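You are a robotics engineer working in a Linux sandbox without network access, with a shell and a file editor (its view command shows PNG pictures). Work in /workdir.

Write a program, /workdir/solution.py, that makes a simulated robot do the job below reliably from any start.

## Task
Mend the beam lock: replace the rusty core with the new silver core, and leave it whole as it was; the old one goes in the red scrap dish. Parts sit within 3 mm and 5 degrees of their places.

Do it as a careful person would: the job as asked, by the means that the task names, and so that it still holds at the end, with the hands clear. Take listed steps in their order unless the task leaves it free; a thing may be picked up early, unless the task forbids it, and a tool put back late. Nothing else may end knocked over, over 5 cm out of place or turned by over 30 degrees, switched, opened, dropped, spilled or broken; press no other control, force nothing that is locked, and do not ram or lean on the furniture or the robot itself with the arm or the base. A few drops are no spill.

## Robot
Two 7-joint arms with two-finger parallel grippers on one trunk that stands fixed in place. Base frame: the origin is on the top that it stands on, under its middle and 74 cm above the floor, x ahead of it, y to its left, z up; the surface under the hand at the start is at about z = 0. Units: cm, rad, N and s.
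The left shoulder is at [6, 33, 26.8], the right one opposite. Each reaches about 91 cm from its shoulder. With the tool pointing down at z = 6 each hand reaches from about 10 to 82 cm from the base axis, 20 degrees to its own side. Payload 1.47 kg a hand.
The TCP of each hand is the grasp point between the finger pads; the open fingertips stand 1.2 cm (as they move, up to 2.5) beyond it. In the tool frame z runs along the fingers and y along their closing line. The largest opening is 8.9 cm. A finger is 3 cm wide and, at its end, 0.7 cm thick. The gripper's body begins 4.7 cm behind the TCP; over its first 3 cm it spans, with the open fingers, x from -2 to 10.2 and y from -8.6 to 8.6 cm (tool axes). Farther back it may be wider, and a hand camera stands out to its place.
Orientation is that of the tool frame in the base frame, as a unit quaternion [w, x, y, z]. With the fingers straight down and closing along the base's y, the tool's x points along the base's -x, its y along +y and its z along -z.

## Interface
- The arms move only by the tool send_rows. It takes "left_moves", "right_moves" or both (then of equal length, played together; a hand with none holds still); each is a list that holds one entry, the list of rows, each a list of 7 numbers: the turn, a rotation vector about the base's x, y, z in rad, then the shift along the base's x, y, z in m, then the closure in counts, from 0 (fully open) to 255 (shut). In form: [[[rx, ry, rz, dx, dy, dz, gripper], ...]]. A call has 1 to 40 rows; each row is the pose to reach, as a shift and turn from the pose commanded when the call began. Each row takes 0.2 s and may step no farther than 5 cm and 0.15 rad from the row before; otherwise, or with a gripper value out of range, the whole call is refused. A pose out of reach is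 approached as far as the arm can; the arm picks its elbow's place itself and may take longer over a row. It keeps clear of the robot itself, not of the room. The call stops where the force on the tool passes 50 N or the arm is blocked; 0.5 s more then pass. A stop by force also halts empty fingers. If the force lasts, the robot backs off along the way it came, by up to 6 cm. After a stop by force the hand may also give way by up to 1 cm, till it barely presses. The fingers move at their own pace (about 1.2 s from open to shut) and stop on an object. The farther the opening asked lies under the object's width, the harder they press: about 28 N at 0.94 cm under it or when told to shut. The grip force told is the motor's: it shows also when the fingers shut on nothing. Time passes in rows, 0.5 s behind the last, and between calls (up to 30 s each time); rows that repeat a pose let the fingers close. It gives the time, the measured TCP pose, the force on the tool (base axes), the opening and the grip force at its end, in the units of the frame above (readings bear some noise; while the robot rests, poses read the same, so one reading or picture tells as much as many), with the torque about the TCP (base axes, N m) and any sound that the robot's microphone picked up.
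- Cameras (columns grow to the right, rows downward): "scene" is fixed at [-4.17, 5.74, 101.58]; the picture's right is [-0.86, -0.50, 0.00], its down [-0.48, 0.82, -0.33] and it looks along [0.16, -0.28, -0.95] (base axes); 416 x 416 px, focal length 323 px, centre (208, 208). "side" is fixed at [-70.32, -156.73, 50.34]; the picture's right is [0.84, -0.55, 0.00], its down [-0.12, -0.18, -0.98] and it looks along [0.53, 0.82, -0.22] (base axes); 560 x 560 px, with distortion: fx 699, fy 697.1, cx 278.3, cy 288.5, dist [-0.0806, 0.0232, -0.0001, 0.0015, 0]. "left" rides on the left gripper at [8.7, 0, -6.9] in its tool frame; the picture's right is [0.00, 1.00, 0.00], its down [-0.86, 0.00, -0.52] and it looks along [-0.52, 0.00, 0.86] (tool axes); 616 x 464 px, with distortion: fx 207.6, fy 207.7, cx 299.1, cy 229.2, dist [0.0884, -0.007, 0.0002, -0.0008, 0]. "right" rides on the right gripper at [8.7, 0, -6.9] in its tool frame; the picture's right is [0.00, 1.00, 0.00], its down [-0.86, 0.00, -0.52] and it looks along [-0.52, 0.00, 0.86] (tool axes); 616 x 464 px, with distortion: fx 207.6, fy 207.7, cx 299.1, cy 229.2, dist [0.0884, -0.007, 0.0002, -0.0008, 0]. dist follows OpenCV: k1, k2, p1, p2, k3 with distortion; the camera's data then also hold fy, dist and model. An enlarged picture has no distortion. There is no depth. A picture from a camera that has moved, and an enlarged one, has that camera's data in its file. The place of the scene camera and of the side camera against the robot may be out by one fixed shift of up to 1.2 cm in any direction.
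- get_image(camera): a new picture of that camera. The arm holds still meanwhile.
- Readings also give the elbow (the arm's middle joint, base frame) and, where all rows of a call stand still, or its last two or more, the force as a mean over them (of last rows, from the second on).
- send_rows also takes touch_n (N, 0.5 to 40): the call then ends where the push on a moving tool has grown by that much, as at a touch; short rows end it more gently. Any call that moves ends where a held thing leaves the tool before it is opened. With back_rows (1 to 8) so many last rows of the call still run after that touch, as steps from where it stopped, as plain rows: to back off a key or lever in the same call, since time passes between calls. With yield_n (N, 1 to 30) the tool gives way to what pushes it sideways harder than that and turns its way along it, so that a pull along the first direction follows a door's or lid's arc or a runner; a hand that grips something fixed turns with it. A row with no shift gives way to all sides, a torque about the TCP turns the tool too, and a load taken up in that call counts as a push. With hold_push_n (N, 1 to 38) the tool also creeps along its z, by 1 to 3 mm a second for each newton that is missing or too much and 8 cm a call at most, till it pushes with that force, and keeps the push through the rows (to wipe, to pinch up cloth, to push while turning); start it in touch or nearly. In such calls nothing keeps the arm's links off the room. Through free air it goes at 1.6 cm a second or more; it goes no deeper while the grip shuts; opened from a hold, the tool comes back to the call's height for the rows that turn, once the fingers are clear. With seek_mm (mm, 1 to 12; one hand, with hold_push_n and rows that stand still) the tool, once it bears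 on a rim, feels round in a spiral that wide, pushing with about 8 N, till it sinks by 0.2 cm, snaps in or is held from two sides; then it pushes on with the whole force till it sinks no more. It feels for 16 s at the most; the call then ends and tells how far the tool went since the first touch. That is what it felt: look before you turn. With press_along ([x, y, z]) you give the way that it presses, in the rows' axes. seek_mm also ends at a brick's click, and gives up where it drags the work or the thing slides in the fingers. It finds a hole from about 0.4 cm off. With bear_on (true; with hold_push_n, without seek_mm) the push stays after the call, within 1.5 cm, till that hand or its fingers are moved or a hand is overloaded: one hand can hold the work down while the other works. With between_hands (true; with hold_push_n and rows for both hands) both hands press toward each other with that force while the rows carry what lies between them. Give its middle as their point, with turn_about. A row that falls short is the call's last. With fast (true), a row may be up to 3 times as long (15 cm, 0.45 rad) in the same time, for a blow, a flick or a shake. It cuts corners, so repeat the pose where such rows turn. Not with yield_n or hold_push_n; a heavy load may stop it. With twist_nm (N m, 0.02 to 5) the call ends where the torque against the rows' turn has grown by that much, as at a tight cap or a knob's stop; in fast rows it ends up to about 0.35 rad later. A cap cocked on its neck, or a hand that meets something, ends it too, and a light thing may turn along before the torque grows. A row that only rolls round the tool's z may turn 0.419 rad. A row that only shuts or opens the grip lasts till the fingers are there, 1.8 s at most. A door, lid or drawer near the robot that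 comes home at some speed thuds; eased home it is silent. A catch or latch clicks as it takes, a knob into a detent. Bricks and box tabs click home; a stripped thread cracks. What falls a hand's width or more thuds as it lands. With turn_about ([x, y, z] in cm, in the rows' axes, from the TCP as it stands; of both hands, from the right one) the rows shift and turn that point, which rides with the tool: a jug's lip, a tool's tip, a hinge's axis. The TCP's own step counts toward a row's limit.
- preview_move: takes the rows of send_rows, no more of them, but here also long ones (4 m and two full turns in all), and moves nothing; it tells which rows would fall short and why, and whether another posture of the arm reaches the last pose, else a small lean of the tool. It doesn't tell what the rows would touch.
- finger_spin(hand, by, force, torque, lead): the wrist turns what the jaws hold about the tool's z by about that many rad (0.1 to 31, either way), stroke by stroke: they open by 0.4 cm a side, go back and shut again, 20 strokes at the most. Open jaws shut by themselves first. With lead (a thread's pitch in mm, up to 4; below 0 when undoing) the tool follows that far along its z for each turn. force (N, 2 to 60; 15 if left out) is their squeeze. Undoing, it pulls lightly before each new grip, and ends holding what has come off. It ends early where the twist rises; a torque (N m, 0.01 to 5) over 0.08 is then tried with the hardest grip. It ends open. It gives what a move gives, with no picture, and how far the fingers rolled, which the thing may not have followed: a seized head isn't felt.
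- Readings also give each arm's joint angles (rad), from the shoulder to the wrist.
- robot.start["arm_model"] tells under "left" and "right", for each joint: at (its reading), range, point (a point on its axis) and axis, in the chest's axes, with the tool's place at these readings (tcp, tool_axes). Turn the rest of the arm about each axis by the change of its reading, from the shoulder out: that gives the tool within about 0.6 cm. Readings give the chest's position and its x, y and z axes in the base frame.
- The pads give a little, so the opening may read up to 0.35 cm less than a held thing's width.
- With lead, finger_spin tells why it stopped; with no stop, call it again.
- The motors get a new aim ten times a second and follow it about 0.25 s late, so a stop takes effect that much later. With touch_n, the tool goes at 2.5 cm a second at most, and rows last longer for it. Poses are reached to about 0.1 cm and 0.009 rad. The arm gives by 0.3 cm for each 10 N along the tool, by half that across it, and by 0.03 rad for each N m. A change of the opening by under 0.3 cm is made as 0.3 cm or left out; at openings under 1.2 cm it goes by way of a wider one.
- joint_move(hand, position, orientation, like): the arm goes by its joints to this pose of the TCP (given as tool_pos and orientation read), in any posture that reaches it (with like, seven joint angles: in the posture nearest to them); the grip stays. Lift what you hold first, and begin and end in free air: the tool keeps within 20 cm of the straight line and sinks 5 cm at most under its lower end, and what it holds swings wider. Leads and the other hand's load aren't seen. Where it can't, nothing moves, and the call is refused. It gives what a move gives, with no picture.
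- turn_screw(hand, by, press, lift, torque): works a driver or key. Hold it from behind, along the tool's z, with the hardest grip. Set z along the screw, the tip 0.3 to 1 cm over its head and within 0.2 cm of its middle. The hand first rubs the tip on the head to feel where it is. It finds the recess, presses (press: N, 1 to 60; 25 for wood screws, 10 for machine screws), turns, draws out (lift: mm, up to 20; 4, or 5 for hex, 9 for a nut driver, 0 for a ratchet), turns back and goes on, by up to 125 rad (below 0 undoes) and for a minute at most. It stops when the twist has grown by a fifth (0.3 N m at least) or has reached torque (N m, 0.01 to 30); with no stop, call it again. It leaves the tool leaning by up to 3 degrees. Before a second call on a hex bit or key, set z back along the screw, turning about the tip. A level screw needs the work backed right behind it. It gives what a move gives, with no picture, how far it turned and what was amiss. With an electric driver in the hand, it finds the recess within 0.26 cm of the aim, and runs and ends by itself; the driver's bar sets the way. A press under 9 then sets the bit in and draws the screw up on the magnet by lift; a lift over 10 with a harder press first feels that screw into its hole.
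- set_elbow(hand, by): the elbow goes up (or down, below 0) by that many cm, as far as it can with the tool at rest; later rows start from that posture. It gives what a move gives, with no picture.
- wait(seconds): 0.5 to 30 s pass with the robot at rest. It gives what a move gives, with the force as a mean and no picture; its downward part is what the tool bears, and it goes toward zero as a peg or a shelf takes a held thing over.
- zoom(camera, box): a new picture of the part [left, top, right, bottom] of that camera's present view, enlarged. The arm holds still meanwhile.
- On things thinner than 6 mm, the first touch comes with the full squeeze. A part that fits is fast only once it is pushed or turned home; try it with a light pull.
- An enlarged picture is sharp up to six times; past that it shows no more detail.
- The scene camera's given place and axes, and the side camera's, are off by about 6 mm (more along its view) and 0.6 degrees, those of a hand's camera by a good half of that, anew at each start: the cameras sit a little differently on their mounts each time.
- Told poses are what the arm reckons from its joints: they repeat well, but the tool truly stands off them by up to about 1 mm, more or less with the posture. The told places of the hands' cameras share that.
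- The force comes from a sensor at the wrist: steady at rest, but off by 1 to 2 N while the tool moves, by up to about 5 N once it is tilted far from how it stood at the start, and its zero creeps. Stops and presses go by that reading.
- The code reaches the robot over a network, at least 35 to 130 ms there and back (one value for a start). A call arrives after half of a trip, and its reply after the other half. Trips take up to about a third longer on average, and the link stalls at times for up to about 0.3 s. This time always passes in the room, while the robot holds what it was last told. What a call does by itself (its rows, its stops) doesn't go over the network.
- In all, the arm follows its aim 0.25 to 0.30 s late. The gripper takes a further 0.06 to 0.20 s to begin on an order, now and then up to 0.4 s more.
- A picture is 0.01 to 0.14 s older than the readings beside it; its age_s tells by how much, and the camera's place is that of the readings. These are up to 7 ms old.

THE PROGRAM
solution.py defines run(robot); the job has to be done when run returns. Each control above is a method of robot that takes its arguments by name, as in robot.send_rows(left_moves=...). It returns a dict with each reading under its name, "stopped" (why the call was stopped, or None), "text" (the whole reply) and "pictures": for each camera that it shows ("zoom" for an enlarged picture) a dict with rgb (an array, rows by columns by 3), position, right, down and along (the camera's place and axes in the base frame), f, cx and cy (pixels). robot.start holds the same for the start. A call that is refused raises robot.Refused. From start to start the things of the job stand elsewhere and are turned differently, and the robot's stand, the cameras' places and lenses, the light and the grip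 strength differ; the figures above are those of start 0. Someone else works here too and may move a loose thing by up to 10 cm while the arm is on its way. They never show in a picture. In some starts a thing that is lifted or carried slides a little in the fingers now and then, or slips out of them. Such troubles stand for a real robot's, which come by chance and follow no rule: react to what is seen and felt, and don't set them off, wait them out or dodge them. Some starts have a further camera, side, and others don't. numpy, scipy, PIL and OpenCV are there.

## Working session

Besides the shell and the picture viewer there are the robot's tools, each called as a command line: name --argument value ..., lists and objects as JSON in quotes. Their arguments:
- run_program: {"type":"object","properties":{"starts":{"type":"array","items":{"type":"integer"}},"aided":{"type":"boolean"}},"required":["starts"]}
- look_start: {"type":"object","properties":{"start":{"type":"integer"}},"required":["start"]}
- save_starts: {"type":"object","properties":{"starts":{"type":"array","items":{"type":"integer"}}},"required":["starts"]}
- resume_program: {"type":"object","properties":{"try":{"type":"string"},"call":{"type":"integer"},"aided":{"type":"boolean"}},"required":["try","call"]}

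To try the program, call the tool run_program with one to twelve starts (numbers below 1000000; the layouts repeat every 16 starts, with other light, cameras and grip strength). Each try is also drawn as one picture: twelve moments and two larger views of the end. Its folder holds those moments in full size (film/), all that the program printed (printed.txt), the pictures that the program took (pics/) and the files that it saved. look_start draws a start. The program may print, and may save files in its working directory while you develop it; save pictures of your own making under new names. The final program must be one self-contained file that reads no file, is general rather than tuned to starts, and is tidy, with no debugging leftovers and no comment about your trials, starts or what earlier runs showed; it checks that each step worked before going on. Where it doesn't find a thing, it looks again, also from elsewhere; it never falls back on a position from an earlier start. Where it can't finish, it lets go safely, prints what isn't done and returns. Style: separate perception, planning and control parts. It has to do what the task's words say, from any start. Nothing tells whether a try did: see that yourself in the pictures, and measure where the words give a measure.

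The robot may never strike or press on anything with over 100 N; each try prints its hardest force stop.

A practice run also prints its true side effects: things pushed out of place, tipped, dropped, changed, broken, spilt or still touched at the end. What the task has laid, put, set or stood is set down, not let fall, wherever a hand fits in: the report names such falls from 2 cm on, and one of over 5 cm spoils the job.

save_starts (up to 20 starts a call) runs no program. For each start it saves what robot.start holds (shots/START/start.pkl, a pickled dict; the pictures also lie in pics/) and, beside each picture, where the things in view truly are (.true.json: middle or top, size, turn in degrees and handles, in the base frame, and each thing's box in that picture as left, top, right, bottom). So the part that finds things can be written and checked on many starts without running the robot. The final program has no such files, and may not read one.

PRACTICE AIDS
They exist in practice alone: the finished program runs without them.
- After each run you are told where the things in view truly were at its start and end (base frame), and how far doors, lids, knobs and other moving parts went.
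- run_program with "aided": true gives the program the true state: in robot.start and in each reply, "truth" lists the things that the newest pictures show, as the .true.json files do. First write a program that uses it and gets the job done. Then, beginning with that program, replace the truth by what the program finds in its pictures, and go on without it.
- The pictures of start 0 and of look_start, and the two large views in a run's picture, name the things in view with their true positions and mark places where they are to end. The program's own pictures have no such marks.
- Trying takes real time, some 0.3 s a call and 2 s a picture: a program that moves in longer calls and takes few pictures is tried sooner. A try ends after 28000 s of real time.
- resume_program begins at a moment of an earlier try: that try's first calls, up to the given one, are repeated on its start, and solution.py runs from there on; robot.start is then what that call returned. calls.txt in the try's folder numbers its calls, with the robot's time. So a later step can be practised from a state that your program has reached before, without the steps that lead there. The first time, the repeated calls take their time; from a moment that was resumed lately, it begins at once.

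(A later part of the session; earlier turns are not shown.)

```bash
cd /workdir; cat src/b3_scene.py
```

```text
# =============================================================================
# Perception: the things of the job, and where they are
# =============================================================================

def box(middle, half, frame=Pose()):
    return frame @ Pose(middle), np.array(half, float)


def lying(height, slope, roll=0.0):
    """The pose of a part on its side, with its tip at a height and its head toward +x."""
    return Pose([0, 0, height], spin(Y, np.pi / 2 - slope) @ spin(UP, np.pi / 2 + roll))


def from_above(height, yaw):
    """The two ways for the tool to take an upright part, in the part's frame."""
    return [Pose([0, 0, height], spin(UP, yaw + half_turn) @ DOWN) for half_turn in (0, np.pi)]


@dataclass(eq=False)
class Thing:
    name: str
    shape: Shape                # seen from near
    boxes: list                 # what the arms keep clear of
    size: float                 # the radius of the part of it that is looked at
    spot: tuple                 # the middle of that part
    outline: Shape = None       # seen from afar, where that differs
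    colour: object = None       # a test of (red, green, blue) that holds around its spot
    yaws: tuple = (0, 2 * np.pi)    # how it may be turned
    base: object = None         # the thing or hand that carries it
    local: Pose = None          # its pose there, or in the room; None while it isn't known
    trace: np.ndarray = None    # where it was when it went missing

    @property
    def pose(self):
        return self.base.pose @ self.local if self.base else self.local

    def put(self, pose, base=None):
        self.base, self.local = base, pose

    def lose(self):
        self.trace = self.pose.pos
        self.put(None)


@dataclass(eq=False)
class Socket:
    """A hole that takes a part."""
    base: Thing
    seats: list                 # the part's poses in it
    depth: float                # how far the part goes in
    lean: float = 0             # how far it may lean there


@dataclass(eq=False)
class Part(Thing):
    """A part of the lock. Its frame has its origin at its lower end, and z up when it is fitted."""
    length: float = 0
    width: float = 0            # between the pads
    grips: list = ()
    home: Socket = None         # in the lock
    berth: Socket = None        # in the stand
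    rests: list = ()            # how it may lie on level ground
    stem: tuple = None          # where (the most z) and how wide it is held while the other hand takes its head
    play: tuple = ()            # how far it may turn in the fingers, about the tool's axes
    in_grip: Shape = None       # seen from a hand that is set to take its head, where that differs
    round: bool = False         # whether its head can be gripped from all sides

    @property
    def upright(self):
        return self.base is not None or self.pose.rot[2, 2] > 0.99

    @property
    def upside_down(self):
        return self.pose.rot[2, 2] < -0.97

    @property
    def balls(self):
        return [[*point, 0.5] for point in self.shape.points[::40]]


def either_way(*place):
    return [Pose(place), Pose(place).turned(UP, np.pi)]


class Scene:
    """What is known of the things on the table."""

    def __init__(self):
        self.lock = lock = Thing(
            "beam lock", HOUSING_SHAPE, [box([0, 0, 2.4], [19.8, 5.5, 2.4]), box([0, 0, 3.85], [2.8, 4.7, 3.85]),
                                         box([14.5, 0, 4.2], [4, 5, 4.2])], 6.0, (0, 0, 8), BEAM_SHAPE)
        self.stand = stand = Thing(
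            "stand", STAND_SHAPE, [box([0, 0, 0.45], [6.5, 5.5, 0.45])]
            + [box([x, y, top / 2], [a, b, top / 2]) for a, b, top, x, y in STAND_BLOCKS], 8.5, (0, 1, 0.9),
            colour=lambda r, g, b: (r > 1.25 * b) & (r < 1.8 * g))
        self.dish = Thing(
            "scrap dish", DISH_SHAPE, [box([0, 0, 0.2], [6.5, 5, 0.2])]
            + [box([6.3 * s, 0, 1.5], [0.2, 5, 1.5]) for s in (-1, 1)]
            + [box([0, 4.8 * s, 1.5], [6.5, 0.2, 1.5]) for s in (-1, 1)], 9.5, (0, 0, 1.5),
            colour=lambda r, g, b: r > 1.6 * g)
        self.leaflet = Thing(
            "leaflet", LEAFLET_SHAPE, [box([0, 3, 15], [21, 3, 15.5], SHEET), box([0, 12, 4], [21, 8, 4])],
            24.0, (0, 2, 4), yaws=(-2.6, -0.5))
        self.key = Part(
            "key", KEY_SHAPE, [box([0, 0, 2.65], [1.2, 0.5, 2.65])], 4.0, (0, 0, 4.1),
            colour=lambda r, g, b: b > 1.35 * r, length=5.3, width=0.6, grips=from_above(5.55, 0),
            home=Socket(lock, [Pose([0, 0, 6.15])], 2.35), berth=Socket(stand, either_way(3.4, -2, 0.9), 1.4, 0.2),
            rests=[lying(0.3, 0)], stem=(2.2, 0.68), play=(0.015, 0.05, 0.01))
        self.pin = Part(
            "ring pin", PIN_SHAPE, [box([0, 0, 2.35], [1.1, 0.4, 2.35])], 3.6, (0, 0, 2.4),
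            length=4.7, width=0.24, grips=from_above(5.4, 0),
            home=Socket(lock, [Pose([0, 2.8, 6.2])], 2.3), berth=Socket(stand, either_way(3.4, 3, 0.9), 1.4, 0.2),
            rests=[lying(0.66, -0.12), lying(0.1, 0.11)], stem=(1.9, 0.24), play=(0.02, 0.05, 0.02), in_grip=PIN_EDGE_ON)
        self.plate = Part(
            "plate", PLATE_SHAPE, [box([0, 0, 0.4], [1.7, 4.2, 0.4])], 6.0, (0, 0, 0.8),
            length=0.8, width=3.4, grips=from_above(2.57, np.pi / 2),
            home=Socket(lock, [Pose([0, 0, 7.7])], 0.8),
            rests=[Pose()], play=(0.02, 0.06, 0.01))
        self.old_core = self.core("rusty core", lambda r, g, b: r > 1.3 * b)
        self.new_core = self.core("new core", lambda r, g, b: r < 1.5 * b)
        self.things = [self.lock, self.stand, self.dish, self.leaflet,
                       self.key, self.pin, self.plate, self.old_core, self.new_core]
        for part in (self.key, self.pin, self.plate, self.old_core):
            part.put(part.home.seats[0], lock)

    def core(self, name, colour):
        return Part(
            name, CORE_SHAPE, [box([0, 0, 1.6], [0.95, 0.95, 1.6])], 3.0, (0, 0, 2.4), CORE_BARREL, colour,
            length=3.2, width=1.48, grips=from_above(5.04, np.pi / 2),
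            home=Socket(self.lock, either_way(0, 0, 5.3), 2.2),
            rests=[lying(0.6, 0.164), Pose(), Pose([0, 0, 3.2], DOWN)], stem=(1.55, 1.2), play=(0.02, 0.06, 0.06), in_grip=CORE_BARREL, round=True)

    def known(self):
        return [thing for thing in self.things
                if thing.local is not None and (thing.base is None or thing.base.pose is not None)]

    def standing(self, but=None):
        """The known things that no hand holds."""
        return [thing for thing in self.known() if thing is not but and thing.base in (None, *self.things)]

    def ground(self, points, but=None):
        """The height of what a thing would lie on at each point."""
        heights = np.zeros(len(points))
        for thing in self.standing(but):
            if thing in (self.lock, self.stand, self.dish) or (thing is self.plate and thing.base):
                for frame, half in thing.boxes:
                    frame = thing.pose @ frame
                    over = np.all(np.abs(frame.local(points)[:, :2]) < half[:2], axis=1)
                    heights[over] = np.maximum(heights[over], frame.pos[2] + half[2])
        return heights


def best_of(fits, near=None):
    """Of some poses with their supports, the one that is borne out best; a small move from a pose is preferred."""
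    return max(fits, key=lambda entry: entry[1] - (0.1 * sum(near.gap(entry[0])) if near else 0), default=(near, 0))


class Eyes:
    """Finds things with the hands' cameras, and enters them in the scene."""

    MOUNT = Pose([8.67, 0, -6.9], spin(Y, -np.radians(31.16)) @ spin(UP, np.pi / 2))
    SURE = 0.52     # the share of a shape's edges that a picture has to bear out
    LIKELY = 0.4    # the same, for a thing that is expected at its place
    CERTAIN = 0.63  # the same, for a small part that may be anywhere
    LEANS = [spin(axis, angle) for axis in (X, Y) for angle in (-0.55, 0.55)]

    def __init__(self, robot, scene):
        self.robot, self.scene = robot, scene
        self.mounts = {side: self.MOUNT for side in SIDES}

    # ---- pictures

    def picture(self, hand, point, radius):
        """An enlarged picture of what lies within a radius of a point, and the tool's pose with it."""
        lens = self.robot.start["pictures"][hand.side]
        frame = np.array(lens["rgb"].shape[1::-1])
        seen = (hand.pose @ self.mounts[hand.side]).local(point)
        ray = seen[:2] / max(seen[2], 1)
        half = np.clip(lens["f"] * radius / max(seen[2], 1), frame[0] / 12, frame[0] / 2) * frame / frame[0]
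        middle = lens["f"] * ray * (1 + lens["dist"][0] * min(ray @ ray, 2)) + [lens["cx"], lens["cy"]]
        middle = np.clip(middle, half, frame - half)
        corners = [int(round(value)) for value in np.r_[middle - half, middle + half]]
        picture = self.robot.zoom(camera=hand.side, box=corners)["pictures"]["zoom"]
        axes = Rotation.from_matrix(np.c_[picture["right"], picture["down"], picture["along"]]).as_matrix()
        return picture, Pose(hand.pose.pos, axes @ self.MOUNT.rot.T)

    def view(self, hand, point, radius, subjects=()):
        """A view in which the grippers and all things but the subjects may block the sight."""
        picture, tool = self.picture(hand, point, radius)
        shapes = [gripper_shape(one.opening).at(one.pose) for one in (hand, hand.other)]
        shapes += [shape.at(thing.pose) for thing in self.scene.known() if thing not in subjects
                   for shape in (thing.shape, thing.outline) if shape]
        return View(picture, tool @ self.mounts[hand.side], [hull for shape in shapes for hull in shape.hulls])

    def finger_sights(self, hand):
        """Views of the two fingers at their present opening, in the tool frame."""
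        tips = [[0, s * hand.opening / 2, fingertip(hand.opening) - 0.8] for s in (-1, 1)]
        tips = tips if hand.opening > 2 else [np.mean(tips, 0)]
        return [(View(self.picture(hand, hand.pose(tip), 3.2)[0], self.MOUNT), finger_lines(hand.opening))
                for tip in tips]

    def calibrate(self, side, sights):
        """Finds how a camera sits on its hand from where it sees the fingers. Tells whether it could."""
        pose, support = best_of(
            fit(sights, Pose(), self.MOUNT, [0.3] * 3 + [0.008] * 3, 0.2, start.shifted(depth * self.MOUNT.rot[:, 2]))
            for start in search(*sights[-1], [Pose()], grid(1.0, 0.06, self.MOUNT.rot.T[:2]), 0.06, 1)
            for depth in (0, -0.5, 0.5))
        log('  calibrated', side, support, (pose.inverse() @ self.MOUNT).pos - self.MOUNT.pos)
        if support > self.SURE:
            self.mounts[side] = pose.inverse() @ self.MOUNT
        return support > self.SURE

    # ---- things that stand or lie on the table

    def whole(self, thing):
        """The thing with the parts that are fitted to it, and their shape."""
        if isinstance(thing, Part):
            return [thing], thing.outline or thing.shape
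        fitted = [part for part in self.scene.things if part.base is thing is self.scene.lock]
        return [thing, *fitted], sum((part.shape.at(part.local) for part in fitted), thing.shape)

    def refine(self, view, thing, guess, reach):
        """The pose near a guess, at its height and lean, that fits a view best, and its support."""
        shape, middle = self.whole(thing)[1], guess(np.multiply(thing.spot, 0.6))
        pivot, step = Pose(middle, spin(UP, np.arctan2(guess.rot[1, 2], guess.rot[0, 2]))), thing.size / 50
        loose = isinstance(thing, Part)
        turns = [nudged(guess, pivot, [0, 0, 0, 0, 0, angle]) for angle in np.arange(-3, 4) * (0.06 if loose else 0.03)]
        raised = loose and not self.on_table(thing, guess)
        doubts = [0.5, 0.5, 0.15 if raised else 0.04, 0.05 * raised, 0.05 * raised + 0.02 * loose, 0.1]
        return best_of(fit([(view, shape)], start, pivot, doubts, 2 * step)
                       for start in search(view, shape, turns, grid(reach, step), step, 2))

    @staticmethod
    def on_table(part, pose):
        """Whether a part at a pose rests on the bare table."""
        return any(np.abs(rest.rot[2, 2]) - 0.07 < np.abs(pose.rot[2, 2]) < np.abs(rest.rot[2, 2]) + 0.07
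                   and abs(rest([0, 0, part.length / 2])[2] - pose([0, 0, part.length / 2])[2]) < 0.2
                   and (part.stem or np.abs(pose.rot[2, 2]) > 0.995) for rest in part.rests)

    def right_side(self, views, thing, pose):
        """The plate's outline is the same from both sides: its pose, turned over if its word isn't where it should be."""
        if thing is not self.scene.plate:
            return pose
        turned = Pose([0, 0, thing.length], DOWN)
        pose = pose if pose.rot[2, 2] > 0 else pose @ turned
        letters = pose(PLATE_LETTERS)
        busy = max(view.around(view.clearness.max(0) > 0.7, letters, 0)[view.shows(letters)].sum() / len(letters)
                   for view in views)
        log('   letters', busy)
        return pose if busy > 0.1 else pose @ turned

    def locate(self, hand, thing, at=None):
        """Measures a thing that should be about where it was. Tells whether it is there."""
        point = thing.pose(thing.spot if at is None else at)
        view = self.view(hand, point, thing.size, self.whole(thing)[0])
        pose, support = self.refine(view, thing, thing.pose, 1.3)
        note('locate', hand, thing, view, pose, support)
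        enough = self.LIKELY if isinstance(thing, Part) and pose and pose.gap(thing.pose)[0] < 0.5 else self.SURE
        if support > enough:
            thing.put(pose)
        return support > enough

    def candidates(self, view, thing, rest, lean, point, radius):
        """The likeliest poses of a thing that rests in a given way, level or leaning, within a radius of a point."""
        loose, shape = isinstance(thing, Part), thing.outline or thing.shape
        step = max(0.2, thing.size / 25, radius / 55)
        shifts = grid(radius, step) + [point[0], point[1], 0]
        if lean is not None:
            rest = Pose(rot=lean) @ rest
            rest = rest.shifted(-rest(shape.points)[:, 2].min() * UP)
            near = [self.scene.ground(shifts + aside, thing) for aside in circle(0.6 * thing.size, 0)[::3]]
            shifts[:, 2] = np.min(near, 0)
            shifts = shifts[np.ptp(near, axis=0) > 0.8]
        elif loose:
            shifts[:, 2] = self.scene.ground(shifts, thing)
        if not len(shifts):
            return []
        rest = rest.shifted(rest(thing.spot) * [-1, -1, 0])
        spots = shifts + rest(thing.spot)
        leaflet = self.scene.leaflet
        likely = view.shows(spots, leaflet.shape.at(leaflet.pose).hulls if loose else []) & (shifts[:, 0] > 0)
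        if thing.colour:
            likely &= view.around(thing.colour(*np.moveaxis(view.rgb + 4.0, 2, 0)), spots, thing.size / 6) > 0.4
        if loose:
            likely &= view.around(view.clearness.max(0), spots, thing.size / 2) > 0.06
            for other in self.scene.standing(thing):
                if isinstance(other, Part) and other.base is None:
                    likely &= np.linalg.norm(spots - other.pose(other.spot), axis=1) > 1.2
        apart = np.clip(1.5 * step / np.linalg.norm(rest(shape.points)[:, :2], axis=1).max(), 0.065, 0.5)
        turns = [Pose.level(0, 0, 0, yaw) @ rest for yaw in np.arange(*thing.yaws, apart)]
        return search(view, shape, turns, shifts[likely], step, 3) if likely.any() else []

    def suspects(self, hand, thing, point, radius):
        """Where a thing, turned any way, may be within a radius of a point: poses with supports, the best first."""
        subjects, shape = self.whole(thing)
        view = self.view(hand, point, 1.2 * radius + thing.size / 2, subjects)
        ways = [(Pose(), None)]
        if isinstance(thing, Part):
            ways = [(rest, None) for rest in thing.rests] + [(thing.rests[0], lean) for lean in self.LEANS]
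        fits, closer = [], []
        for rest, lean in ways:
            if best_of(fits)[1] > self.CERTAIN + 0.05:
                break
            for guess in self.candidates(view, thing, rest, lean, point, radius):
                spot = guess(thing.spot)
                close = next((close for close in closer if np.linalg.norm(close.project(spot) - close.size / 2) < 90), None)
                if close is None:
                    if best_of(fits)[1] > self.CERTAIN + 0.05:
                        break
                    close = self.view(hand, spot, 1.4 * thing.size, subjects)
                    closer.append(close)
                for half_turn in (0, np.pi) if thing in (self.scene.lock, self.scene.plate) else (0,):
                    pose, support = self.refine(close, thing, guess.turned(UP, half_turn), max(0.6, thing.size / 8))
                    if support > self.LIKELY - 0.1:
                        seen = close.shows(pose(shape.points[::5])).mean()
                        fits.append((self.right_side([close], thing, pose), support * min(1, seen / 0.7)))
                        note(f'discover {guess.score:.2f} {"" if lean is None else "lean"}', hand, thing, close, *fits[-1])
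        return sorted(fits, key=lambda entry: -entry[1])

    def discover(self, hand, thing, point, radius):
        """Looks for a thing that stands on the table within a radius of a point. Tells whether it is there."""
        pose, support = best_of(self.suspects(hand, thing, point, radius))
        if support > self.SURE:
            thing.put(pose)
        return support > self.SURE

    def resolve(self, hand, views, part, guesses):
        """Finds the height and lean of a part from two views, near some guesses. Tells whether both bear it out."""
        shape, middle, fits = part.outline or part.shape, [0, 0, part.length / 2], []
        turns = [Pose(guess(middle), spin(UP, yaw) @ spin(X, about_x) @ spin(Y, about_y) @ guess.rot) @ Pose(middle).inverse()
                 for guess in guesses for yaw in (-0.24, -0.12, 0, 0.12, 0.24)
                 for about_x, about_y in itertools.product((-0.6, -0.3, 0, 0.3, 0.6), repeat=2)]
        for first, second in (views, views[::-1]):
            for start in search(first, shape, turns, grid(1.5, 0.12), 0.12, 4):
                start = fit([(first, shape)], start, Pose(start(middle)), [0.3, 0.3, 0.3, 0.1, 0.1, 0.1], 0.2)[0]
                along = np.outer(np.arange(-30, 31) * 0.1, unit(start(middle) - first.camera.pos))
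                for start in search(second, shape, [start], along, 0.1, 1):
                    for reach in (0.4, 0.15):
                        start, support = fit([(view, shape) for view in views], start, Pose(start(middle)),
                                             [0.5, 0.5, 0.5, 0.2, 0.2, 0.2], reach)
                    fits.append((start, support))
        pose, support = best_of(fits)
        for view in views: note('resolve', hand, part, view, pose, support)
        if support > self.SURE:
            part.put(self.right_side(views, part, pose))
        return support > self.SURE

    def is_bare(self, hand, pose, half):
        """Tells whether a patch of the table shows no edges."""
        view = self.view(hand, pose.pos, 1.3 * max(half))
        points = pose(grid(1, 0.05) * [*half, 0])
        points = points[view.shows(points)]
        busy = (view.around(view.edge_maps(3).max(0).repeat(3, 0).repeat(3, 1), points, 0) > 0.75).mean()
        log('  bare', busy, view.index)
        return busy < 0.05

    # ---- parts in a hand or in a socket

    def match(self, view, part, guess, pivot, doubts, turns, shifts):
        """Fits a part near a guess, starting from the best of some turns about a pivot and some shifts."""
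        shape = part.in_grip or part.shape
        starts = search(view, shape, [nudged(guess, pivot, np.r_[0, 0, 0, turn]) for turn in turns], shifts, 0.06, 3)
        pose, support = best_of((fit([(view, shape)], guess, pivot, doubts, 0.12, start)
                                 for start in [guess, *starts]), guess)
        if part.round:      # only its slot tells how a core is turned
            rolls = [pose.turned(UP, roll) for roll in np.arange(-16, 16) * np.pi / 32]
            slot, clear = best_of(
                fit([(view, CORE_SLOT)], start, start @ Pose(part.length * UP), [0.1, 0.1, 0.01, 0, 0, 0.1], 0.08)
                for start in [pose, *search(view, CORE_SLOT, rolls, grid(0.16, 0.04, pose.rot.T[:2]), 0.04, 3)])
            return Pose(pose.pos, slot.rot), min(support, clear)
        return pose, support

    def measure_hold(self, hand, sure_of_height):
        """Measures how the held part sits in the fingers. Tells whether it is seen there.

        A shift along the line of sight hardly shows: the part is taken to have kept its height, or else its lean."""
        part = hand.part
        view = self.view(hand, part.pose([0, 0, 0.45 * part.length]), 0.9 * part.size, [part])
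        doubts = [0.3, 0.04, 0.012, *part.play] if sure_of_height else [0.012, 0.04, 0.4, *np.multiply(part.play, [1, 0.15, 1])]
        pose, support = self.match(view, part, part.pose, hand.pose @ Pose([0, 0, 1.5]), doubts,
                                   np.outer(np.arange(-8, 9) * 0.04, Y), grid(0.9, 0.06, hand.pose.rot.T[[0, 2]]))
        note('hold', hand, part, view, pose, support)
        if support > self.LIKELY:
            part.put(hand.pose.inverse() @ pose, hand)
        return support > self.LIKELY

    def measure_offer(self, hand, part):
        """Measures the part that the other hand holds out, head first. Tells whether it is seen."""
        view = self.view(hand, part.pose([0, 0, 0.7 * part.length]), part.size, [part])
        pose, support = self.match(view, part, part.pose, part.pose @ Pose([0, 0, part.length / 2]),
                                   [0.2, 0.2, 0.1, 0.04, 0.04, 0.1], np.outer(np.arange(-4, 5) * 0.1, UP),
                                   grid(0.8, 0.06, part.pose.rot.T[:2]))
        note('offer', hand, part, view, pose, support)
        if support > self.LIKELY:
            part.put(part.base.pose.inverse() @ pose, part.base)
        return support > self.LIKELY

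    def measure_seat(self, hand, part, socket, seat):
        """Measures a part that may stand in a socket, fully in or not. Tells whether it is there."""
        guess = socket.base.pose @ seat
        view = self.view(hand, guess([0, 0, 0.75 * part.length]), part.size, [part])
        turns = grid(socket.lean, 0.05)
        pose, support = self.match(view, part, guess, guess @ Pose([0, 0, socket.depth / 2]),
                                   [0.03, 0.03, 0.05 if socket.lean else 0.3, *[0.02 + socket.lean] * 3], turns,
                                   np.outer(np.arange(-0.06, 0.2 if socket.lean else socket.depth, 0.06), UP))
        note('seat', hand, part, view, pose, support)
        if support > self.LIKELY:
            part.put(socket.base.pose.inverse() @ pose, socket.base)
        return support > self.LIKELY
```

```bash
cd /workdir; cat src/c_plan.py
```

```text
# =============================================================================
# Planning
# =============================================================================

# The arm stretched upward, from its shoulder: a point on each joint's axis, and the TCP.
JOINT_POINTS = np.array([[0, 0, 0], [0, 0, 0], [0, 0, 0], [5.25, 0, 29.3],
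                         [-2.5, 0, 63.55], [-2.5, 0, 63.55], [-10.1, 0, 73.25]])
STRETCHED_TOOL = Pose([-10.1, 0, 88.23], np.diag([-1.0, -1.0, 1.0]))

# Balls that cover the stretched right arm (the left is its mirror image): link, x, y, z, radius.
ARM_BALLS = np.array(
    [[0, 0, 0, z, 5.2] for z in (-24, -20, -16, -12)]
    + [[1, 0, -0.5, -8, 5.2], [1, 0, -1, -4, 5.2], [1, 0, -1.5, 0, 5.4], [1, 0, 3, 0, 5.2]]
    + [[2, 0, 8, 0, 5.4], [2, 0, 8.3, 5, 5.2], [2, 0, 8.3, 10, 5.4], [2, 0, 3, 10, 5.2], [2, 0, -0.5, 10, 5.2],
       [2, 0, 0, 15, 5]]
    + [[3, 0, 0, 20, 5], [3, 2.5, 1.5, 25, 5], [3, 5.25, 3, 29.3, 5], [3, 5.25, -2, 29.3, 5]]
    + [[4, 5.25, -6.5, 29.3, 5], [4, 1.5, -7, 34, 4.6], [4, -2.5, -6.5, 38.5, 4.8], [4, -2.5, -0.5, 38.5, 4.8],
       [4, -2.5, 0, 43, 4.6]]
    + [[5, -2.5, 0, 48, 4.5], [5, -2.5, -3.5, 53, 3.6], [5, -2.5, -6, 58, 3.4], [5, -2.5, -5.5, 63.55, 4]]
    + [[6, -2.5, 1.5, 63.55, 4.4], [6, -6.3, 0.5, 64, 4.4], [6, -10.1, 0, 64.5, 4.4], [6, -10.1, 0, 68.5, 4.2]])

# Balls that cover the gripper's body and its camera, in the tool frame: x, y, z, radius.
HAND_BALLS = np.array([[0, 0, -15.5, 4.2], [0, 0, -12, 4.2], [0, -1.5, -9, 3.6], [0, 1.5, -9, 3.6],
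                       [5, 0, -10, 2.6], [8.5, -1.6, -7.7, 2.3], [8.5, 1.6, -7.7, 2.3]])


def finger_balls(opening):
    """Balls that cover the two fingers and their links, in the tool frame."""
    half, tip = opening / 2, fingertip(opening)
    one = [[0, 3.2 + 0.35 * half, -6, 2.0], [0, 1.9 + 0.85 * half, tip - 5.2, 1.9], [0, half + 0.6, tip - 3, 1.5]]
    one += [[x, half + 0.35, tip - 0.6, 0.6] for x in (-1, 0, 1)]
    return np.vstack([one, np.multiply(one, [1, -1, 1, 1])])


class Hold(enum.Enum):
    """How a part sits in a hand."""
    HEAD = "ready to be fitted"
    END = "so that the other hand can take it by its head"
    BODY = "only good for moving it"


SPARE_OPENING = 1.0
HOVER = 6.0


def approach(tool, height=HOVER):
    return [tool.shifted(height * UP), tool]


def plumb(tool, over):
    """The pose of the tool nearest to a given one that points straight down, over a point."""
    return Pose([over[0], over[1], tool.pos[2]], spin(UP, (tool @ Pose(rot=DOWN)).yaw) @ DOWN)


def arch(begin, end, turn, bow, rise):
    """Poses in short steps from one to another: up, across with a turn and a bow away from the robot, and down."""
    top = max(begin.pos[2], end.pos[2]) + rise
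    first, last = (np.r_[pose.pos[:2], top] for pose in (begin, end))

    def shares(length, angle=0.0):
        return np.linspace(0, 1, 1 + int(np.ceil(max(length / 2.5, angle / 0.13))))[1:]

    return ([begin] + [begin.shifted(share * (first - begin.pos)) for share in shares(top - begin.pos[2])]
            + [Pose(first + share * (last - first) + bow * np.sin(np.pi * share) * X, spin(turn, share) @ begin.rot)
               for share in shares(np.linalg.norm(last - first) + 2 * bow, np.linalg.norm(turn))]
            + [end.shifted((1 - share) * (last - end.pos)) for share in shares(top - end.pos[2])])


class Kinematics:
    """Forward and inverse kinematics of one arm."""

    def __init__(self, start, side):
        model = start["arm_model"][side]
        self.shoulder = np.add(start["chest position"], model["point"][0])
        self.sense = np.sign(model["axis"][0][2])
        self.axes = [Y if k % 2 else UP * self.sense for k in range(7)]
        self.low, self.high = np.array(model["range"]).T

    def frames(self, joints):
        """How each link has moved from the stretched arm, for many postures: turns and shifts."""
        joints = np.atleast_2d(joints)
        turns, shifts = [np.tile(np.eye(3), (len(joints), 1, 1))], [np.tile(self.shoulder, (len(joints), 1))]
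        for axis, point, angle in zip(self.axes, JOINT_POINTS, joints.T):
            turn = turns[-1] @ spin(axis, angle)
            shifts.append(shifts[-1] + turns[-1] @ point - turn @ point)
            turns.append(turn)
        return np.stack(turns, 1), np.stack(shifts, 1)

    def tool(self, joints):
        turns, shifts = self.frames(joints)
        return Pose(shifts[0, 7], turns[0, 7]) @ STRETCHED_TOOL

    def balls(self, joints, opening, load=None):
        """Centres (posture, ball, xyz), radii and links of the balls that cover the arm."""
        hand = np.vstack([HAND_BALLS, finger_balls(opening), np.reshape([] if load is None else load, (-1, 4))])
        links = np.r_[ARM_BALLS[:, 0], np.full(len(hand), 7)].astype(int)
        points = np.vstack([ARM_BALLS[:, 1:4] * [1, self.sense, 1], STRETCHED_TOOL(hand[:, :3])])
        turns, shifts = self.frames(joints)
        centres = np.einsum("nbij,bj->nbi", turns[:, links], points) + shifts[:, links]
        return centres, np.r_[ARM_BALLS[:, 4], hand[:, 3]], links

    def postures(self, pose, step=0.05):
        """All postures within the joints' ranges that reach a pose, sampled over the last joint."""
        q7 = np.arange(self.low[6], self.high[6], step)
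        link6 = pose.rot @ STRETCHED_TOOL.rot.T @ spin(self.axes[6], -q7)
        reach = pose.pos + link6 @ (JOINT_POINTS[5] - STRETCHED_TOOL.pos) - self.shoulder
        upper, fore = JOINT_POINTS[3], JOINT_POINTS[5] - JOINT_POINTS[3]
        cosine = ((reach ** 2).sum(1) - upper @ upper - fore @ fore) / (2 * np.linalg.norm(upper) * np.linalg.norm(fore))
        keep = np.abs(cosine) < 1
        if not keep.any():
            return np.zeros((0, 7))
        q7, link6, along = q7[keep], link6[keep], unit(reach[keep])
        q4 = np.arccos(cosine[keep]) + np.arctan2(upper[0], upper[2]) - np.arctan2(fore[0], fore[2])
        bend = spin(Y, q4)
        own_along = unit(upper + bend @ fore)
        own_across = np.cross(Y, own_along)
        # The elbow swings about the line to the wrist until the forearm is square to joint 6.
        axis6 = link6[:, :, 1]
        lean = (axis6 * along).sum(1)
        first = axis6 - lean[:, None] * along
        size = np.linalg.norm(first, axis=1) + 1e-9
        first /= size[:, None]
        cosine = -lean * (bend[:, :, 2] * own_along).sum(1) / (size * (bend[:, :, 2] * own_across).sum(1))
        sine = np.sqrt(np.maximum(1 - cosine ** 2, 0))
        found = []
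        for swing, flip in itertools.product((1, -1), (1, -1)):
            across = cosine[:, None] * first + swing * sine[:, None] * np.cross(along, first)
            link3 = (np.stack([along, across, np.cross(along, across)], 2)
                     @ np.stack([own_along, own_across, np.cross(own_along, own_across)], 1))
            wrist = np.swapaxes(link3 @ bend, 1, 2) @ link6
            joints = np.c_[self.sense * np.arctan2(flip * link3[:, 1, 2], flip * link3[:, 0, 2]),
                           flip * np.arccos(np.clip(link3[:, 2, 2], -1, 1)),
                           self.sense * np.arctan2(flip * link3[:, 2, 1], -flip * link3[:, 2, 0]), q4,
                           self.sense * np.arctan2(-wrist[:, 0, 1], wrist[:, 1, 1]),
                           np.arctan2(-wrist[:, 2, 0], wrist[:, 2, 2]), q7]
            found.append(joints[(np.abs(cosine) <= 1) & (self.slack(joints) > 0)])
        return np.vstack(found)

    def slack(self, joints):
        """The least distance of any joint from an end of its range."""
        return np.minimum(joints - self.low, self.high - joints).min(-1)

    def follow(self, joints, pose):
        """Where many postures end when they go to a pose with the least joint motion.

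        Also gives how freely each can move there (the Jacobian's least singular value)."""
        joints = np.array(joints, float)
        for _ in range(40):
            turns, shifts = self.frames(joints)
            tcp = turns[:, 7] @ STRETCHED_TOOL.pos + shifts[:, 7]
            left = np.c_[pose.pos - tcp, 25 * rotvec(pose.rot @ np.swapaxes(turns[:, 7] @ STRETCHED_TOOL.rot, 1, 2))]
            axes = np.einsum("nkij,kj->nki", turns[:, :7], np.array(self.axes))
            points = np.einsum("nkij,kj->nki", turns[:, :7], JOINT_POINTS) + shifts[:, :7]
            rates = np.concatenate([np.cross(axes, tcp[:, None] - points), 25 * axes], 2)
            square = np.swapaxes(rates, 1, 2) @ rates
            size = np.linalg.norm(left, axis=1)
            if np.percentile(size, 90) < 0.01:
                break
            left *= np.minimum(1, 2.5 / (size + 1e-9))[:, None]
            joints += (rates @ np.linalg.solve(square + 0.3 * np.eye(6), left[..., None]))[..., 0]
        freedom = np.sqrt(np.maximum(np.linalg.eigvalsh(square)[:, 0], 0))
        return joints, np.where(size < 0.1, freedom, 0)


class Room:
    """The space that the arms may use, and the boxes in it that they keep clear of."""

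    def __init__(self, scene):
        self.scene = scene
        self.low, self.high = np.array([-35.0, -70.0, 0.0]), np.array([68.0, 49.0, 88.0])
        self.fixed = [box([-2, 0, 6], [9.5, 3.5, 6]),       # the camera mast and its foot
                      box([0, 0, 45], [2.2, 2.2, 45], Pose([0, 0, 10], spin(Y, -0.245)))]

    def widen(self, points, by):
        """Takes the space to either side of some points as free of walls."""
        sideways = np.reshape(points, (-1, 3))[:, 1]
        self.low[1], self.high[1] = min(self.low[1], sideways.min() - by), max(self.high[1], sideways.max() + by)

    def to_things(self, points, parts=True, but=None):
        """How far each point is from the nearest box."""
        boxes = self.fixed + [(thing.pose @ frame, half) for thing in self.scene.standing(but)
                              if parts or not isinstance(thing, Part) for frame, half in thing.boxes]
        if self.scene.leaflet.pose is None:
            boxes.append(box([50, 0, 14], [20, 100, 14]))    # what hasn't been seen yet
        least = np.inf
        for frame, half in boxes:
            out = np.abs(frame.local(points)) - half
            least = np.minimum(least, np.linalg.norm(np.maximum(out, 0), axis=-1) + np.minimum(out.max(-1), 0))
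        return least

    def distance(self, points, parts=True, floor=True):
        """How far each point is from the bounds and from the nearest box."""
        to_bounds = np.minimum(points - self.low, self.high - points)[..., :3 if floor else 2].min(-1)
        return np.minimum(to_bounds, self.to_things(points, parts))


class Planner:
    """Chooses postures, and joint paths between them."""

    # Raised and pointing ahead, with the shoulder's bulge turned away from the work.
    REST = np.array([2.4, 0.35, -2.4, 1.75, 0.0, 1.55, 0.0])
    MEETINGS = np.array([[28, 0, 15], [28, 0, 22], [30, 0, 30], [36, 0, 36]])

    def __init__(self, start, room):
        self.arms = {side: Kinematics(start, side) for side in SIDES}
        self.room = room
        self.random = np.random.default_rng(0)

    def clearance(self, side, joints, opening, other=None, load=None):
        """The least gap of each posture to the room, to the arm itself and to the other arm.

        Without a load (balls in the tool frame) the fingers are at work and may touch things."""
        arm = self.arms[side]
        centres, radii, links = arm.balls(joints, opening, load)
        other_joints, other_opening = other or (self.REST, 0.0)
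        theirs, their_radii, _ = self.arms[other_side(side)].balls(other_joints, other_opening)

        def least_gap(one, one_radii, two, two_radii):
            square = (one ** 2).sum(-1)[:, :, None] + (two ** 2).sum(-1)[:, None] - 2 * one @ np.swapaxes(two, 1, 2)
            return (np.sqrt(np.maximum(square, 0)) - one_radii[:, None] - two_radii).min((1, 2))

        travelling = load is not None
        body = (links > 1) & ((radii > 1.6) | travelling)
        gaps = [(self.room.distance(centres[:, body], travelling) - radii[body]).min(1) * (1 if travelling else 2),
                least_gap(centres[:, body], radii[body], theirs, their_radii)]
        for near, far in ((links <= 2, links >= 5), ((links == 3) | (links == 4), links == 7), (links == 0, links == 4)):
            gaps.append(least_gap(centres[:, near], radii[near], centres[:, far], radii[far]))
        gaps.append(least_gap(centres[:, links == 5], radii[links == 5],
                              centres[:, links == 7], radii[links == 7]) + 2)
        return np.min(gaps, 0)

    def rate(self, side, joints, poses, opening, other):
        """Takes postures through some poses. Gives where they end, and their merits: -1 for those of no use."""
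        arm, joints, merit = self.arms[side], np.array(joints), np.ones(len(joints))
        for pose in poses:
            alive = merit > -0.2
            if alive.any():
                there, freedom = arm.follow(joints[alive], pose)
                joints[alive] = there
                merit[alive] = np.min([merit[alive], self.clearance(side, there, opening, other) / 5, (freedom - 1.5) / 7,
                                       arm.slack(there) / 0.35, (1.7 - np.abs(there[:, 1])) / 0.7], 0)
        return joints, np.where(merit > -0.2, merit, -1)

    def worth(self, side, joints, poses, later, opening, other):
        """How well postures serve for some poses and, less weighty, for going on to later ones."""
        joints, now = self.rate(side, joints, poses, opening, other)
        then = self.rate(side, joints, later, opening, other)[1]
        return np.where(now > -1, np.minimum(now, 0.5) + 0.1 * now + 0.6 * np.clip(then, -0.2, 0.4), -1)

    def starts(self, side, poses, opening, other=None):
        """Postures at the first pose from which the arm can go through all poses, and their merits."""
        joints, merit = self.rate(side, self.arms[side].postures(poses[-1], 0.1), poses[::-1], opening, other)
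        return joints[merit > -1], merit[merit > -1]

    def choices(self, side, poses, later, opening, near, other):
        """Such postures with their worth; first those that are good, natural and near to a given one."""
        joints = self.starts(side, poses, opening, other)[0]
        worth = self.worth(side, joints, poses, later, opening, other)
        order = np.argsort(np.abs(joints) @ [0, 0.1, 0, 0, 0.1, 0, 0] + 0.04 * np.linalg.norm(joints - near, axis=1) - worth)
        return joints[order], worth[order]

    def merit(self, side, poses, opening):
        """How well an arm reaches some poses: 1 with ease, under 0 not at all."""
        return self.starts(side, poses, opening)[1].max(initial=-1)

    def ease(self, hand, poses):
        """How well an arm reaches some poses, above all without a change of its posture: 1 at the best."""
        direct = self.rate(hand.side, hand.joints[None], poses, hand.opening, None)[1][0]
        merit = direct if direct > 0.5 else self.merit(hand.side, poses, hand.opening)
        return min(merit, 0.5) + np.clip(direct, -0.2, 0.5)

    def glides(self, side, joints, begin, end, opening, other, load):
        """Clear ways for the tool from one pose to another, the low and short ones first, with their last postures."""
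        arm, turn = self.arms[side], rotvec(end.rot @ begin.rot.T)
        angle = np.linalg.norm(turn)
        turns = [turn, turn * (1 - 2 * np.pi / angle)] if angle > 1 else [turn]
        for turn, bow, rise in itertools.product(turns, (0, 5, 10), (0, 3, 7, 12)):
            way, postures = arch(begin, end, turn, bow, rise), [np.array([joints])]
            for pose in way:
                there, freedom = arm.follow(postures[-1], pose)
                if freedom[0] < 2 or arm.slack(there)[0] < 0.05:
                    break
                postures.append(there)
            else:
                gaps = self.clearance(side, np.vstack(postures[1:]), opening, other, load)
                places = np.array([pose.pos for pose in way])
                # An end may be tighter than the way has to be; the margin grows with the distance from it.
                margin = np.min([gaps[k] - 0.3 + 0.15 * np.linalg.norm(places - places[k], axis=1) for k in (0, -1)], 0)
                if np.all(gaps > np.minimum(margin, 2.0)):
                    yield way, postures[-1]

    def path(self, side, begin, end, opening, other, load):
        """Postures from begin to end with clear straight stretches between them."""
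        arm = self.arms[side]
        at_ends = self.clearance(side, np.array([begin, end]), opening, other, load)

        def clear(a, b):
            joints = np.linspace(a, b, 2 + int(np.abs(b - a).max() / 0.04))
            margin = np.min([np.minimum(gap - 0.4 + 6 * np.linalg.norm(joints - posture, axis=1), 3.0)
                             for gap, posture in zip(at_ends, (begin, end))], 0)
            return np.all(self.clearance(side, joints, opening, other, load) > margin)

        if clear(begin, end):
            return [begin, end]
        trees = [[[begin]], [[end]]]
        for attempt in range(1500):
            spread = 0.3 + attempt / 300
            aim = begin + self.random.random() * (end - begin) + self.random.normal(0, spread, 7)
            aim = np.clip(aim, arm.low + 0.15, arm.high - 0.15)
            grown, waiting = trees[attempt % 2], trees[1 - attempt % 2]
            branch = min(grown, key=lambda way: np.linalg.norm(way[-1] - aim))
            aim = branch[-1] + (aim - branch[-1]) * min(1, 0.8 / np.linalg.norm(aim - branch[-1]))
            if not clear(branch[-1], aim):
                continue
            grown.append(branch + [aim])
            partner = min(waiting, key=lambda way: np.linalg.norm(way[-1] - aim))
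            if clear(aim, partner[-1]):
                way = grown[-1] + partner[::-1]
                return self.shorten(way[::-1] if attempt % 2 else way, clear)
        return None

    def shorten(self, way, clear):
        for _ in range(60):
            if len(way) < 3:
                break
            i, j = np.sort(self.random.choice(len(way) - 1, 2, replace=False))
            a, b = (way[k] + self.random.random() * (way[k + 1] - way[k]) for k in (i, j))
            if clear(a, b):
                way = way[:i + 1] + [a, b] + way[j + 1:]
        short, k = [way[0]], 0
        while k < len(way) - 1:
            k = next(j for j in range(len(way) - 1, k, -1) if j == k + 1 or clear(way[k], way[j]))
            short.append(way[k])
        return short

    # ---- grips and places

    def elbow_room(self, part, tool, width):
        """The least gap between the things around a part and a gripper that opens over it."""
        balls = np.vstack([finger_balls(min(width + SPARE_OPENING, FULL_OPENING)), HAND_BALLS + [0, 0, 0, 0.5]])
        return (self.room.to_things(tool(balls[:, :3]) + 0.3 * UP, but=part) - balls[:, 3]).min()

    def top_grip(self, part, targets):
        """The hand and the grip that reach an upright part and go on to one of its targets best, and the poses there."""
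        options, opening = [], part.width + 1.5
        for side, grip in itertools.product(SIDES, part.grips):
            poses = approach(part.pose @ grip)
            if part.base is None and self.elbow_room(part, poses[-1], part.width) < 0.1:
                continue
            joints = self.starts(side, poses, opening)[0]
            for later in [approach(target @ grip) for target in targets] or [[]]:
                there = self.merit(side, later, opening) if later else 1
                if len(joints) and there > -1:
                    worth = self.worth(side, joints, poses, later, opening, None).max()
                    options.append((worth + min(there, 0.4), side, grip, later))
        return max(options, key=lambda entry: entry[0])[1:] if options else None

    @staticmethod
    def loose_grips(part):
        """Ways to take a part that lies about: the tool's pose, the width, and the kind of hold that it gives."""
        if part.round and part.upside_down:
            for yaw in np.arange(8) * np.pi / 4:
                place = part.pose([0, 0, part.stem[0] - 0.2 - fingertip(part.stem[1])])
                yield Pose(place, spin(UP, yaw) @ DOWN), part.stem[1], Hold.END
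            return
        axis = part.pose.rot[:, 2 if part.stem else 1]
        frame = Pose.level(*part.pose.pos[:2], 0, np.arctan2(axis[1], axis[0]))
        points = frame.local(part.pose(part.shape.points))
        first, last = points[:, 0].min(), points[:, 0].max()
        ways = [(middle, 0, 0, lean, None, Hold.BODY)
                for middle, lean in itertools.product(np.arange(first + 0.4, last + 0.7, 0.6), (0, -0.45, 0.45))]
        ways += [((first + last) / 2, aside, np.pi / 2, 0, last - first, Hold.BODY) for aside in (0, -1.1, 1.1)]
        if part.stem and abs(axis[2]) < 0.3:
            ways += [(part.stem[0] - back, 0, 0, 0, part.stem[1], Hold.END) for back in (1.5, 1.8, 2.1)]
        elif part.upside_down:
            ways += [(along, 0, 0, 0, part.width, Hold.END) for along in (-3.6, 3.6)]
        for (along, aside, turn, lean, width, hold), half_turn, higher in itertools.product(ways, (0, np.pi), (0, 0.25)):
            between = points if turn else points[np.abs(points[:, 0] - along) < (0.8 if lean else 1.6)]
            (_, left, low), (_, right, high) = between.min(0), between.max(0)
            if higher < high - low - 0.3 or not higher:
                if width is None:
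                    aside, width = (left + right) / 2, right - left
                tip = Pose([along, aside, low + 0.1 + higher], spin(UP, turn + half_turn) @ DOWN).turned(Y, lean)
                yield frame @ tip @ Pose([1.3 * np.sign(lean), 0, -fingertip(width)]), width, hold

    def loose_grip(self, part, to_hand_over):
        """The hand and the grip that have room at a lying part; if it can be, one that lets the other hand take it."""
        ranked, middle = [], part.pose([0, 0, part.length / 2])
        for tool, width, hold in self.loose_grips(part):
            room = self.elbow_room(part, tool, width)
            rank = (min(room, 0.3) - 0.04 * np.linalg.norm((tool.pos - middle)[:2]) - 2 * (1 + tool.rot[2, 2]) - 0.03 * width
                    - 0.1 * (tool.rot[:, 0] @ part.pose.rot[:, 2] > 0.5) + (hold is Hold.END and to_hand_over and room > 0.15))
            if room > -0.1:
                ranked.append((rank, tool, width, hold))
        options = []
        for rank, tool, width, hold in sorted(ranked, key=lambda entry: -entry[0])[:30]:
            if options and rank + 1.1 < max(entry[0] for entry in options) + 0.1:
                break
            for side in SIDES:
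                merit = self.merit(side, approach(tool), width + SPARE_OPENING)
                if merit > -0.1:
                    options.append((rank + 3 * min(merit, 0.35) + 0.05 * merit, side, tool, width, hold))
        if not options:
            raise Failure(f"the fingers find no room at the {part.name}")
        return max(options, key=lambda entry: entry[0])[1:]

    def bare_spot(self, hand, radius):
        """A pose of the tool, at the slant at which it took its part, over a spot with room for a radius around it."""
        spots = grid(60, 2) + [0, self.room.scene.lock.pose.pos[1], 0]
        spots = spots[(spots[:, 0] > 12) & (spots[:, 0] < 48)]
        columns = np.min([np.linalg.norm((spots - arm.shoulder)[:, :2], axis=1) for arm in self.arms.values()], 0)
        room = np.minimum(self.room.distance(spots + 0.5 * UP, floor=False), columns - 8)
        cost = np.linalg.norm((spots - hand.pose.pos)[:, :2], axis=1) + 15 * np.maximum(radius + 2 - room, 0)
        options, tried = [], []
        for k in np.argsort(cost):
            if len(tried) < 12 and all(np.linalg.norm(spots[k] - old) > 5 for old in tried):
                tried.append(spots[k])
                for yaw in np.array([0, 1, -1, 2, -2, 3, -3, 4]) * np.pi / 4:
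                    tool = Pose(spots[k] + 2.7 * UP, spin(UP, yaw) @ hand.slant)
                    options.append((self.ease(hand, approach(tool)) - 0.005 * cost[k] - 0.02 * abs(yaw), tool))
                    if options[-1][0] > 0.9 - 0.005 * cost[k]:
                        return tool
        return max(options, key=lambda entry: entry[0])[1]

    def lookout(self, point, height, hands):
        """A hand and a pose of its tool from which its camera looks down on a point."""
        options = []
        for away in (0, 6, 12):
            place = np.r_[point[:2] + away * unit(np.subtract([27, 0], point[:2]) + 1e-6), height]
            for hand, yaw in itertools.product(hands, np.arange(4) * np.pi / 2):
                tool = Pose(place, spin(UP, yaw) @ DOWN)
                options.append((self.ease(hand, [tool]) - 0.03 * away - 0.01 * yaw
                                - 0.002 * np.linalg.norm(place - hand.pose.pos), hand, tool))
            if max(entry[0] for entry in options) > 0.75:
                break
        return max(options, key=lambda entry: entry[0])[1:]

    def offer(self, giver):
        """The tool's pose for holding a part out to the other hand, with both tools leaning about alike."""
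        part, options = giver.part, []
        theirs = -part.local.rot[:, 2]
        apart = unit(UP - theirs)
        up = 0.3 * X * (theirs[2] < -0.8) - (UP + theirs)
        up, aside = unit(up - apart * (up @ apart)), apart * (1 if giver.side == "right" else -1)
        for k, (place, lean) in enumerate(itertools.product(self.MEETINGS, (0, -0.5, 0.5))):
            rot = spin(Y, lean) @ np.array([np.cross(aside, up), aside, up])
            tool = Pose(place - rot @ part.local.pos, rot)
            grip = self.head_grip(part, tool)
            options.append((self.ease(giver, [tool]) + 2 * min(self.merit(
                giver.other.side, [grip @ Pose([0, 0, -5]), grip], part.width + 1.3), 0.5) - 0.02 * k, tool))
            if options[-1][0] > 1.7:
                break
        return max(options, key=lambda entry: entry[0])[1]

    @staticmethod
    def head_grip(part, giver, near=None):
        """How to take the head of a part that a tool at a pose holds out: with the camera away from that tool."""
        tools = [giver @ part.local @ grip for grip in part.grips]
        if part.round:
            away = tools[0].rot.T @ giver.rot[:, 2]
            return tools[0].turned(UP, np.arctan2(away[1], away[0]))
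        if near:
            return min(tools, key=lambda tool: tool.gap(near)[1])
        return max(tools, key=lambda tool: tool.rot[:, 0] @ (X + UP))
```

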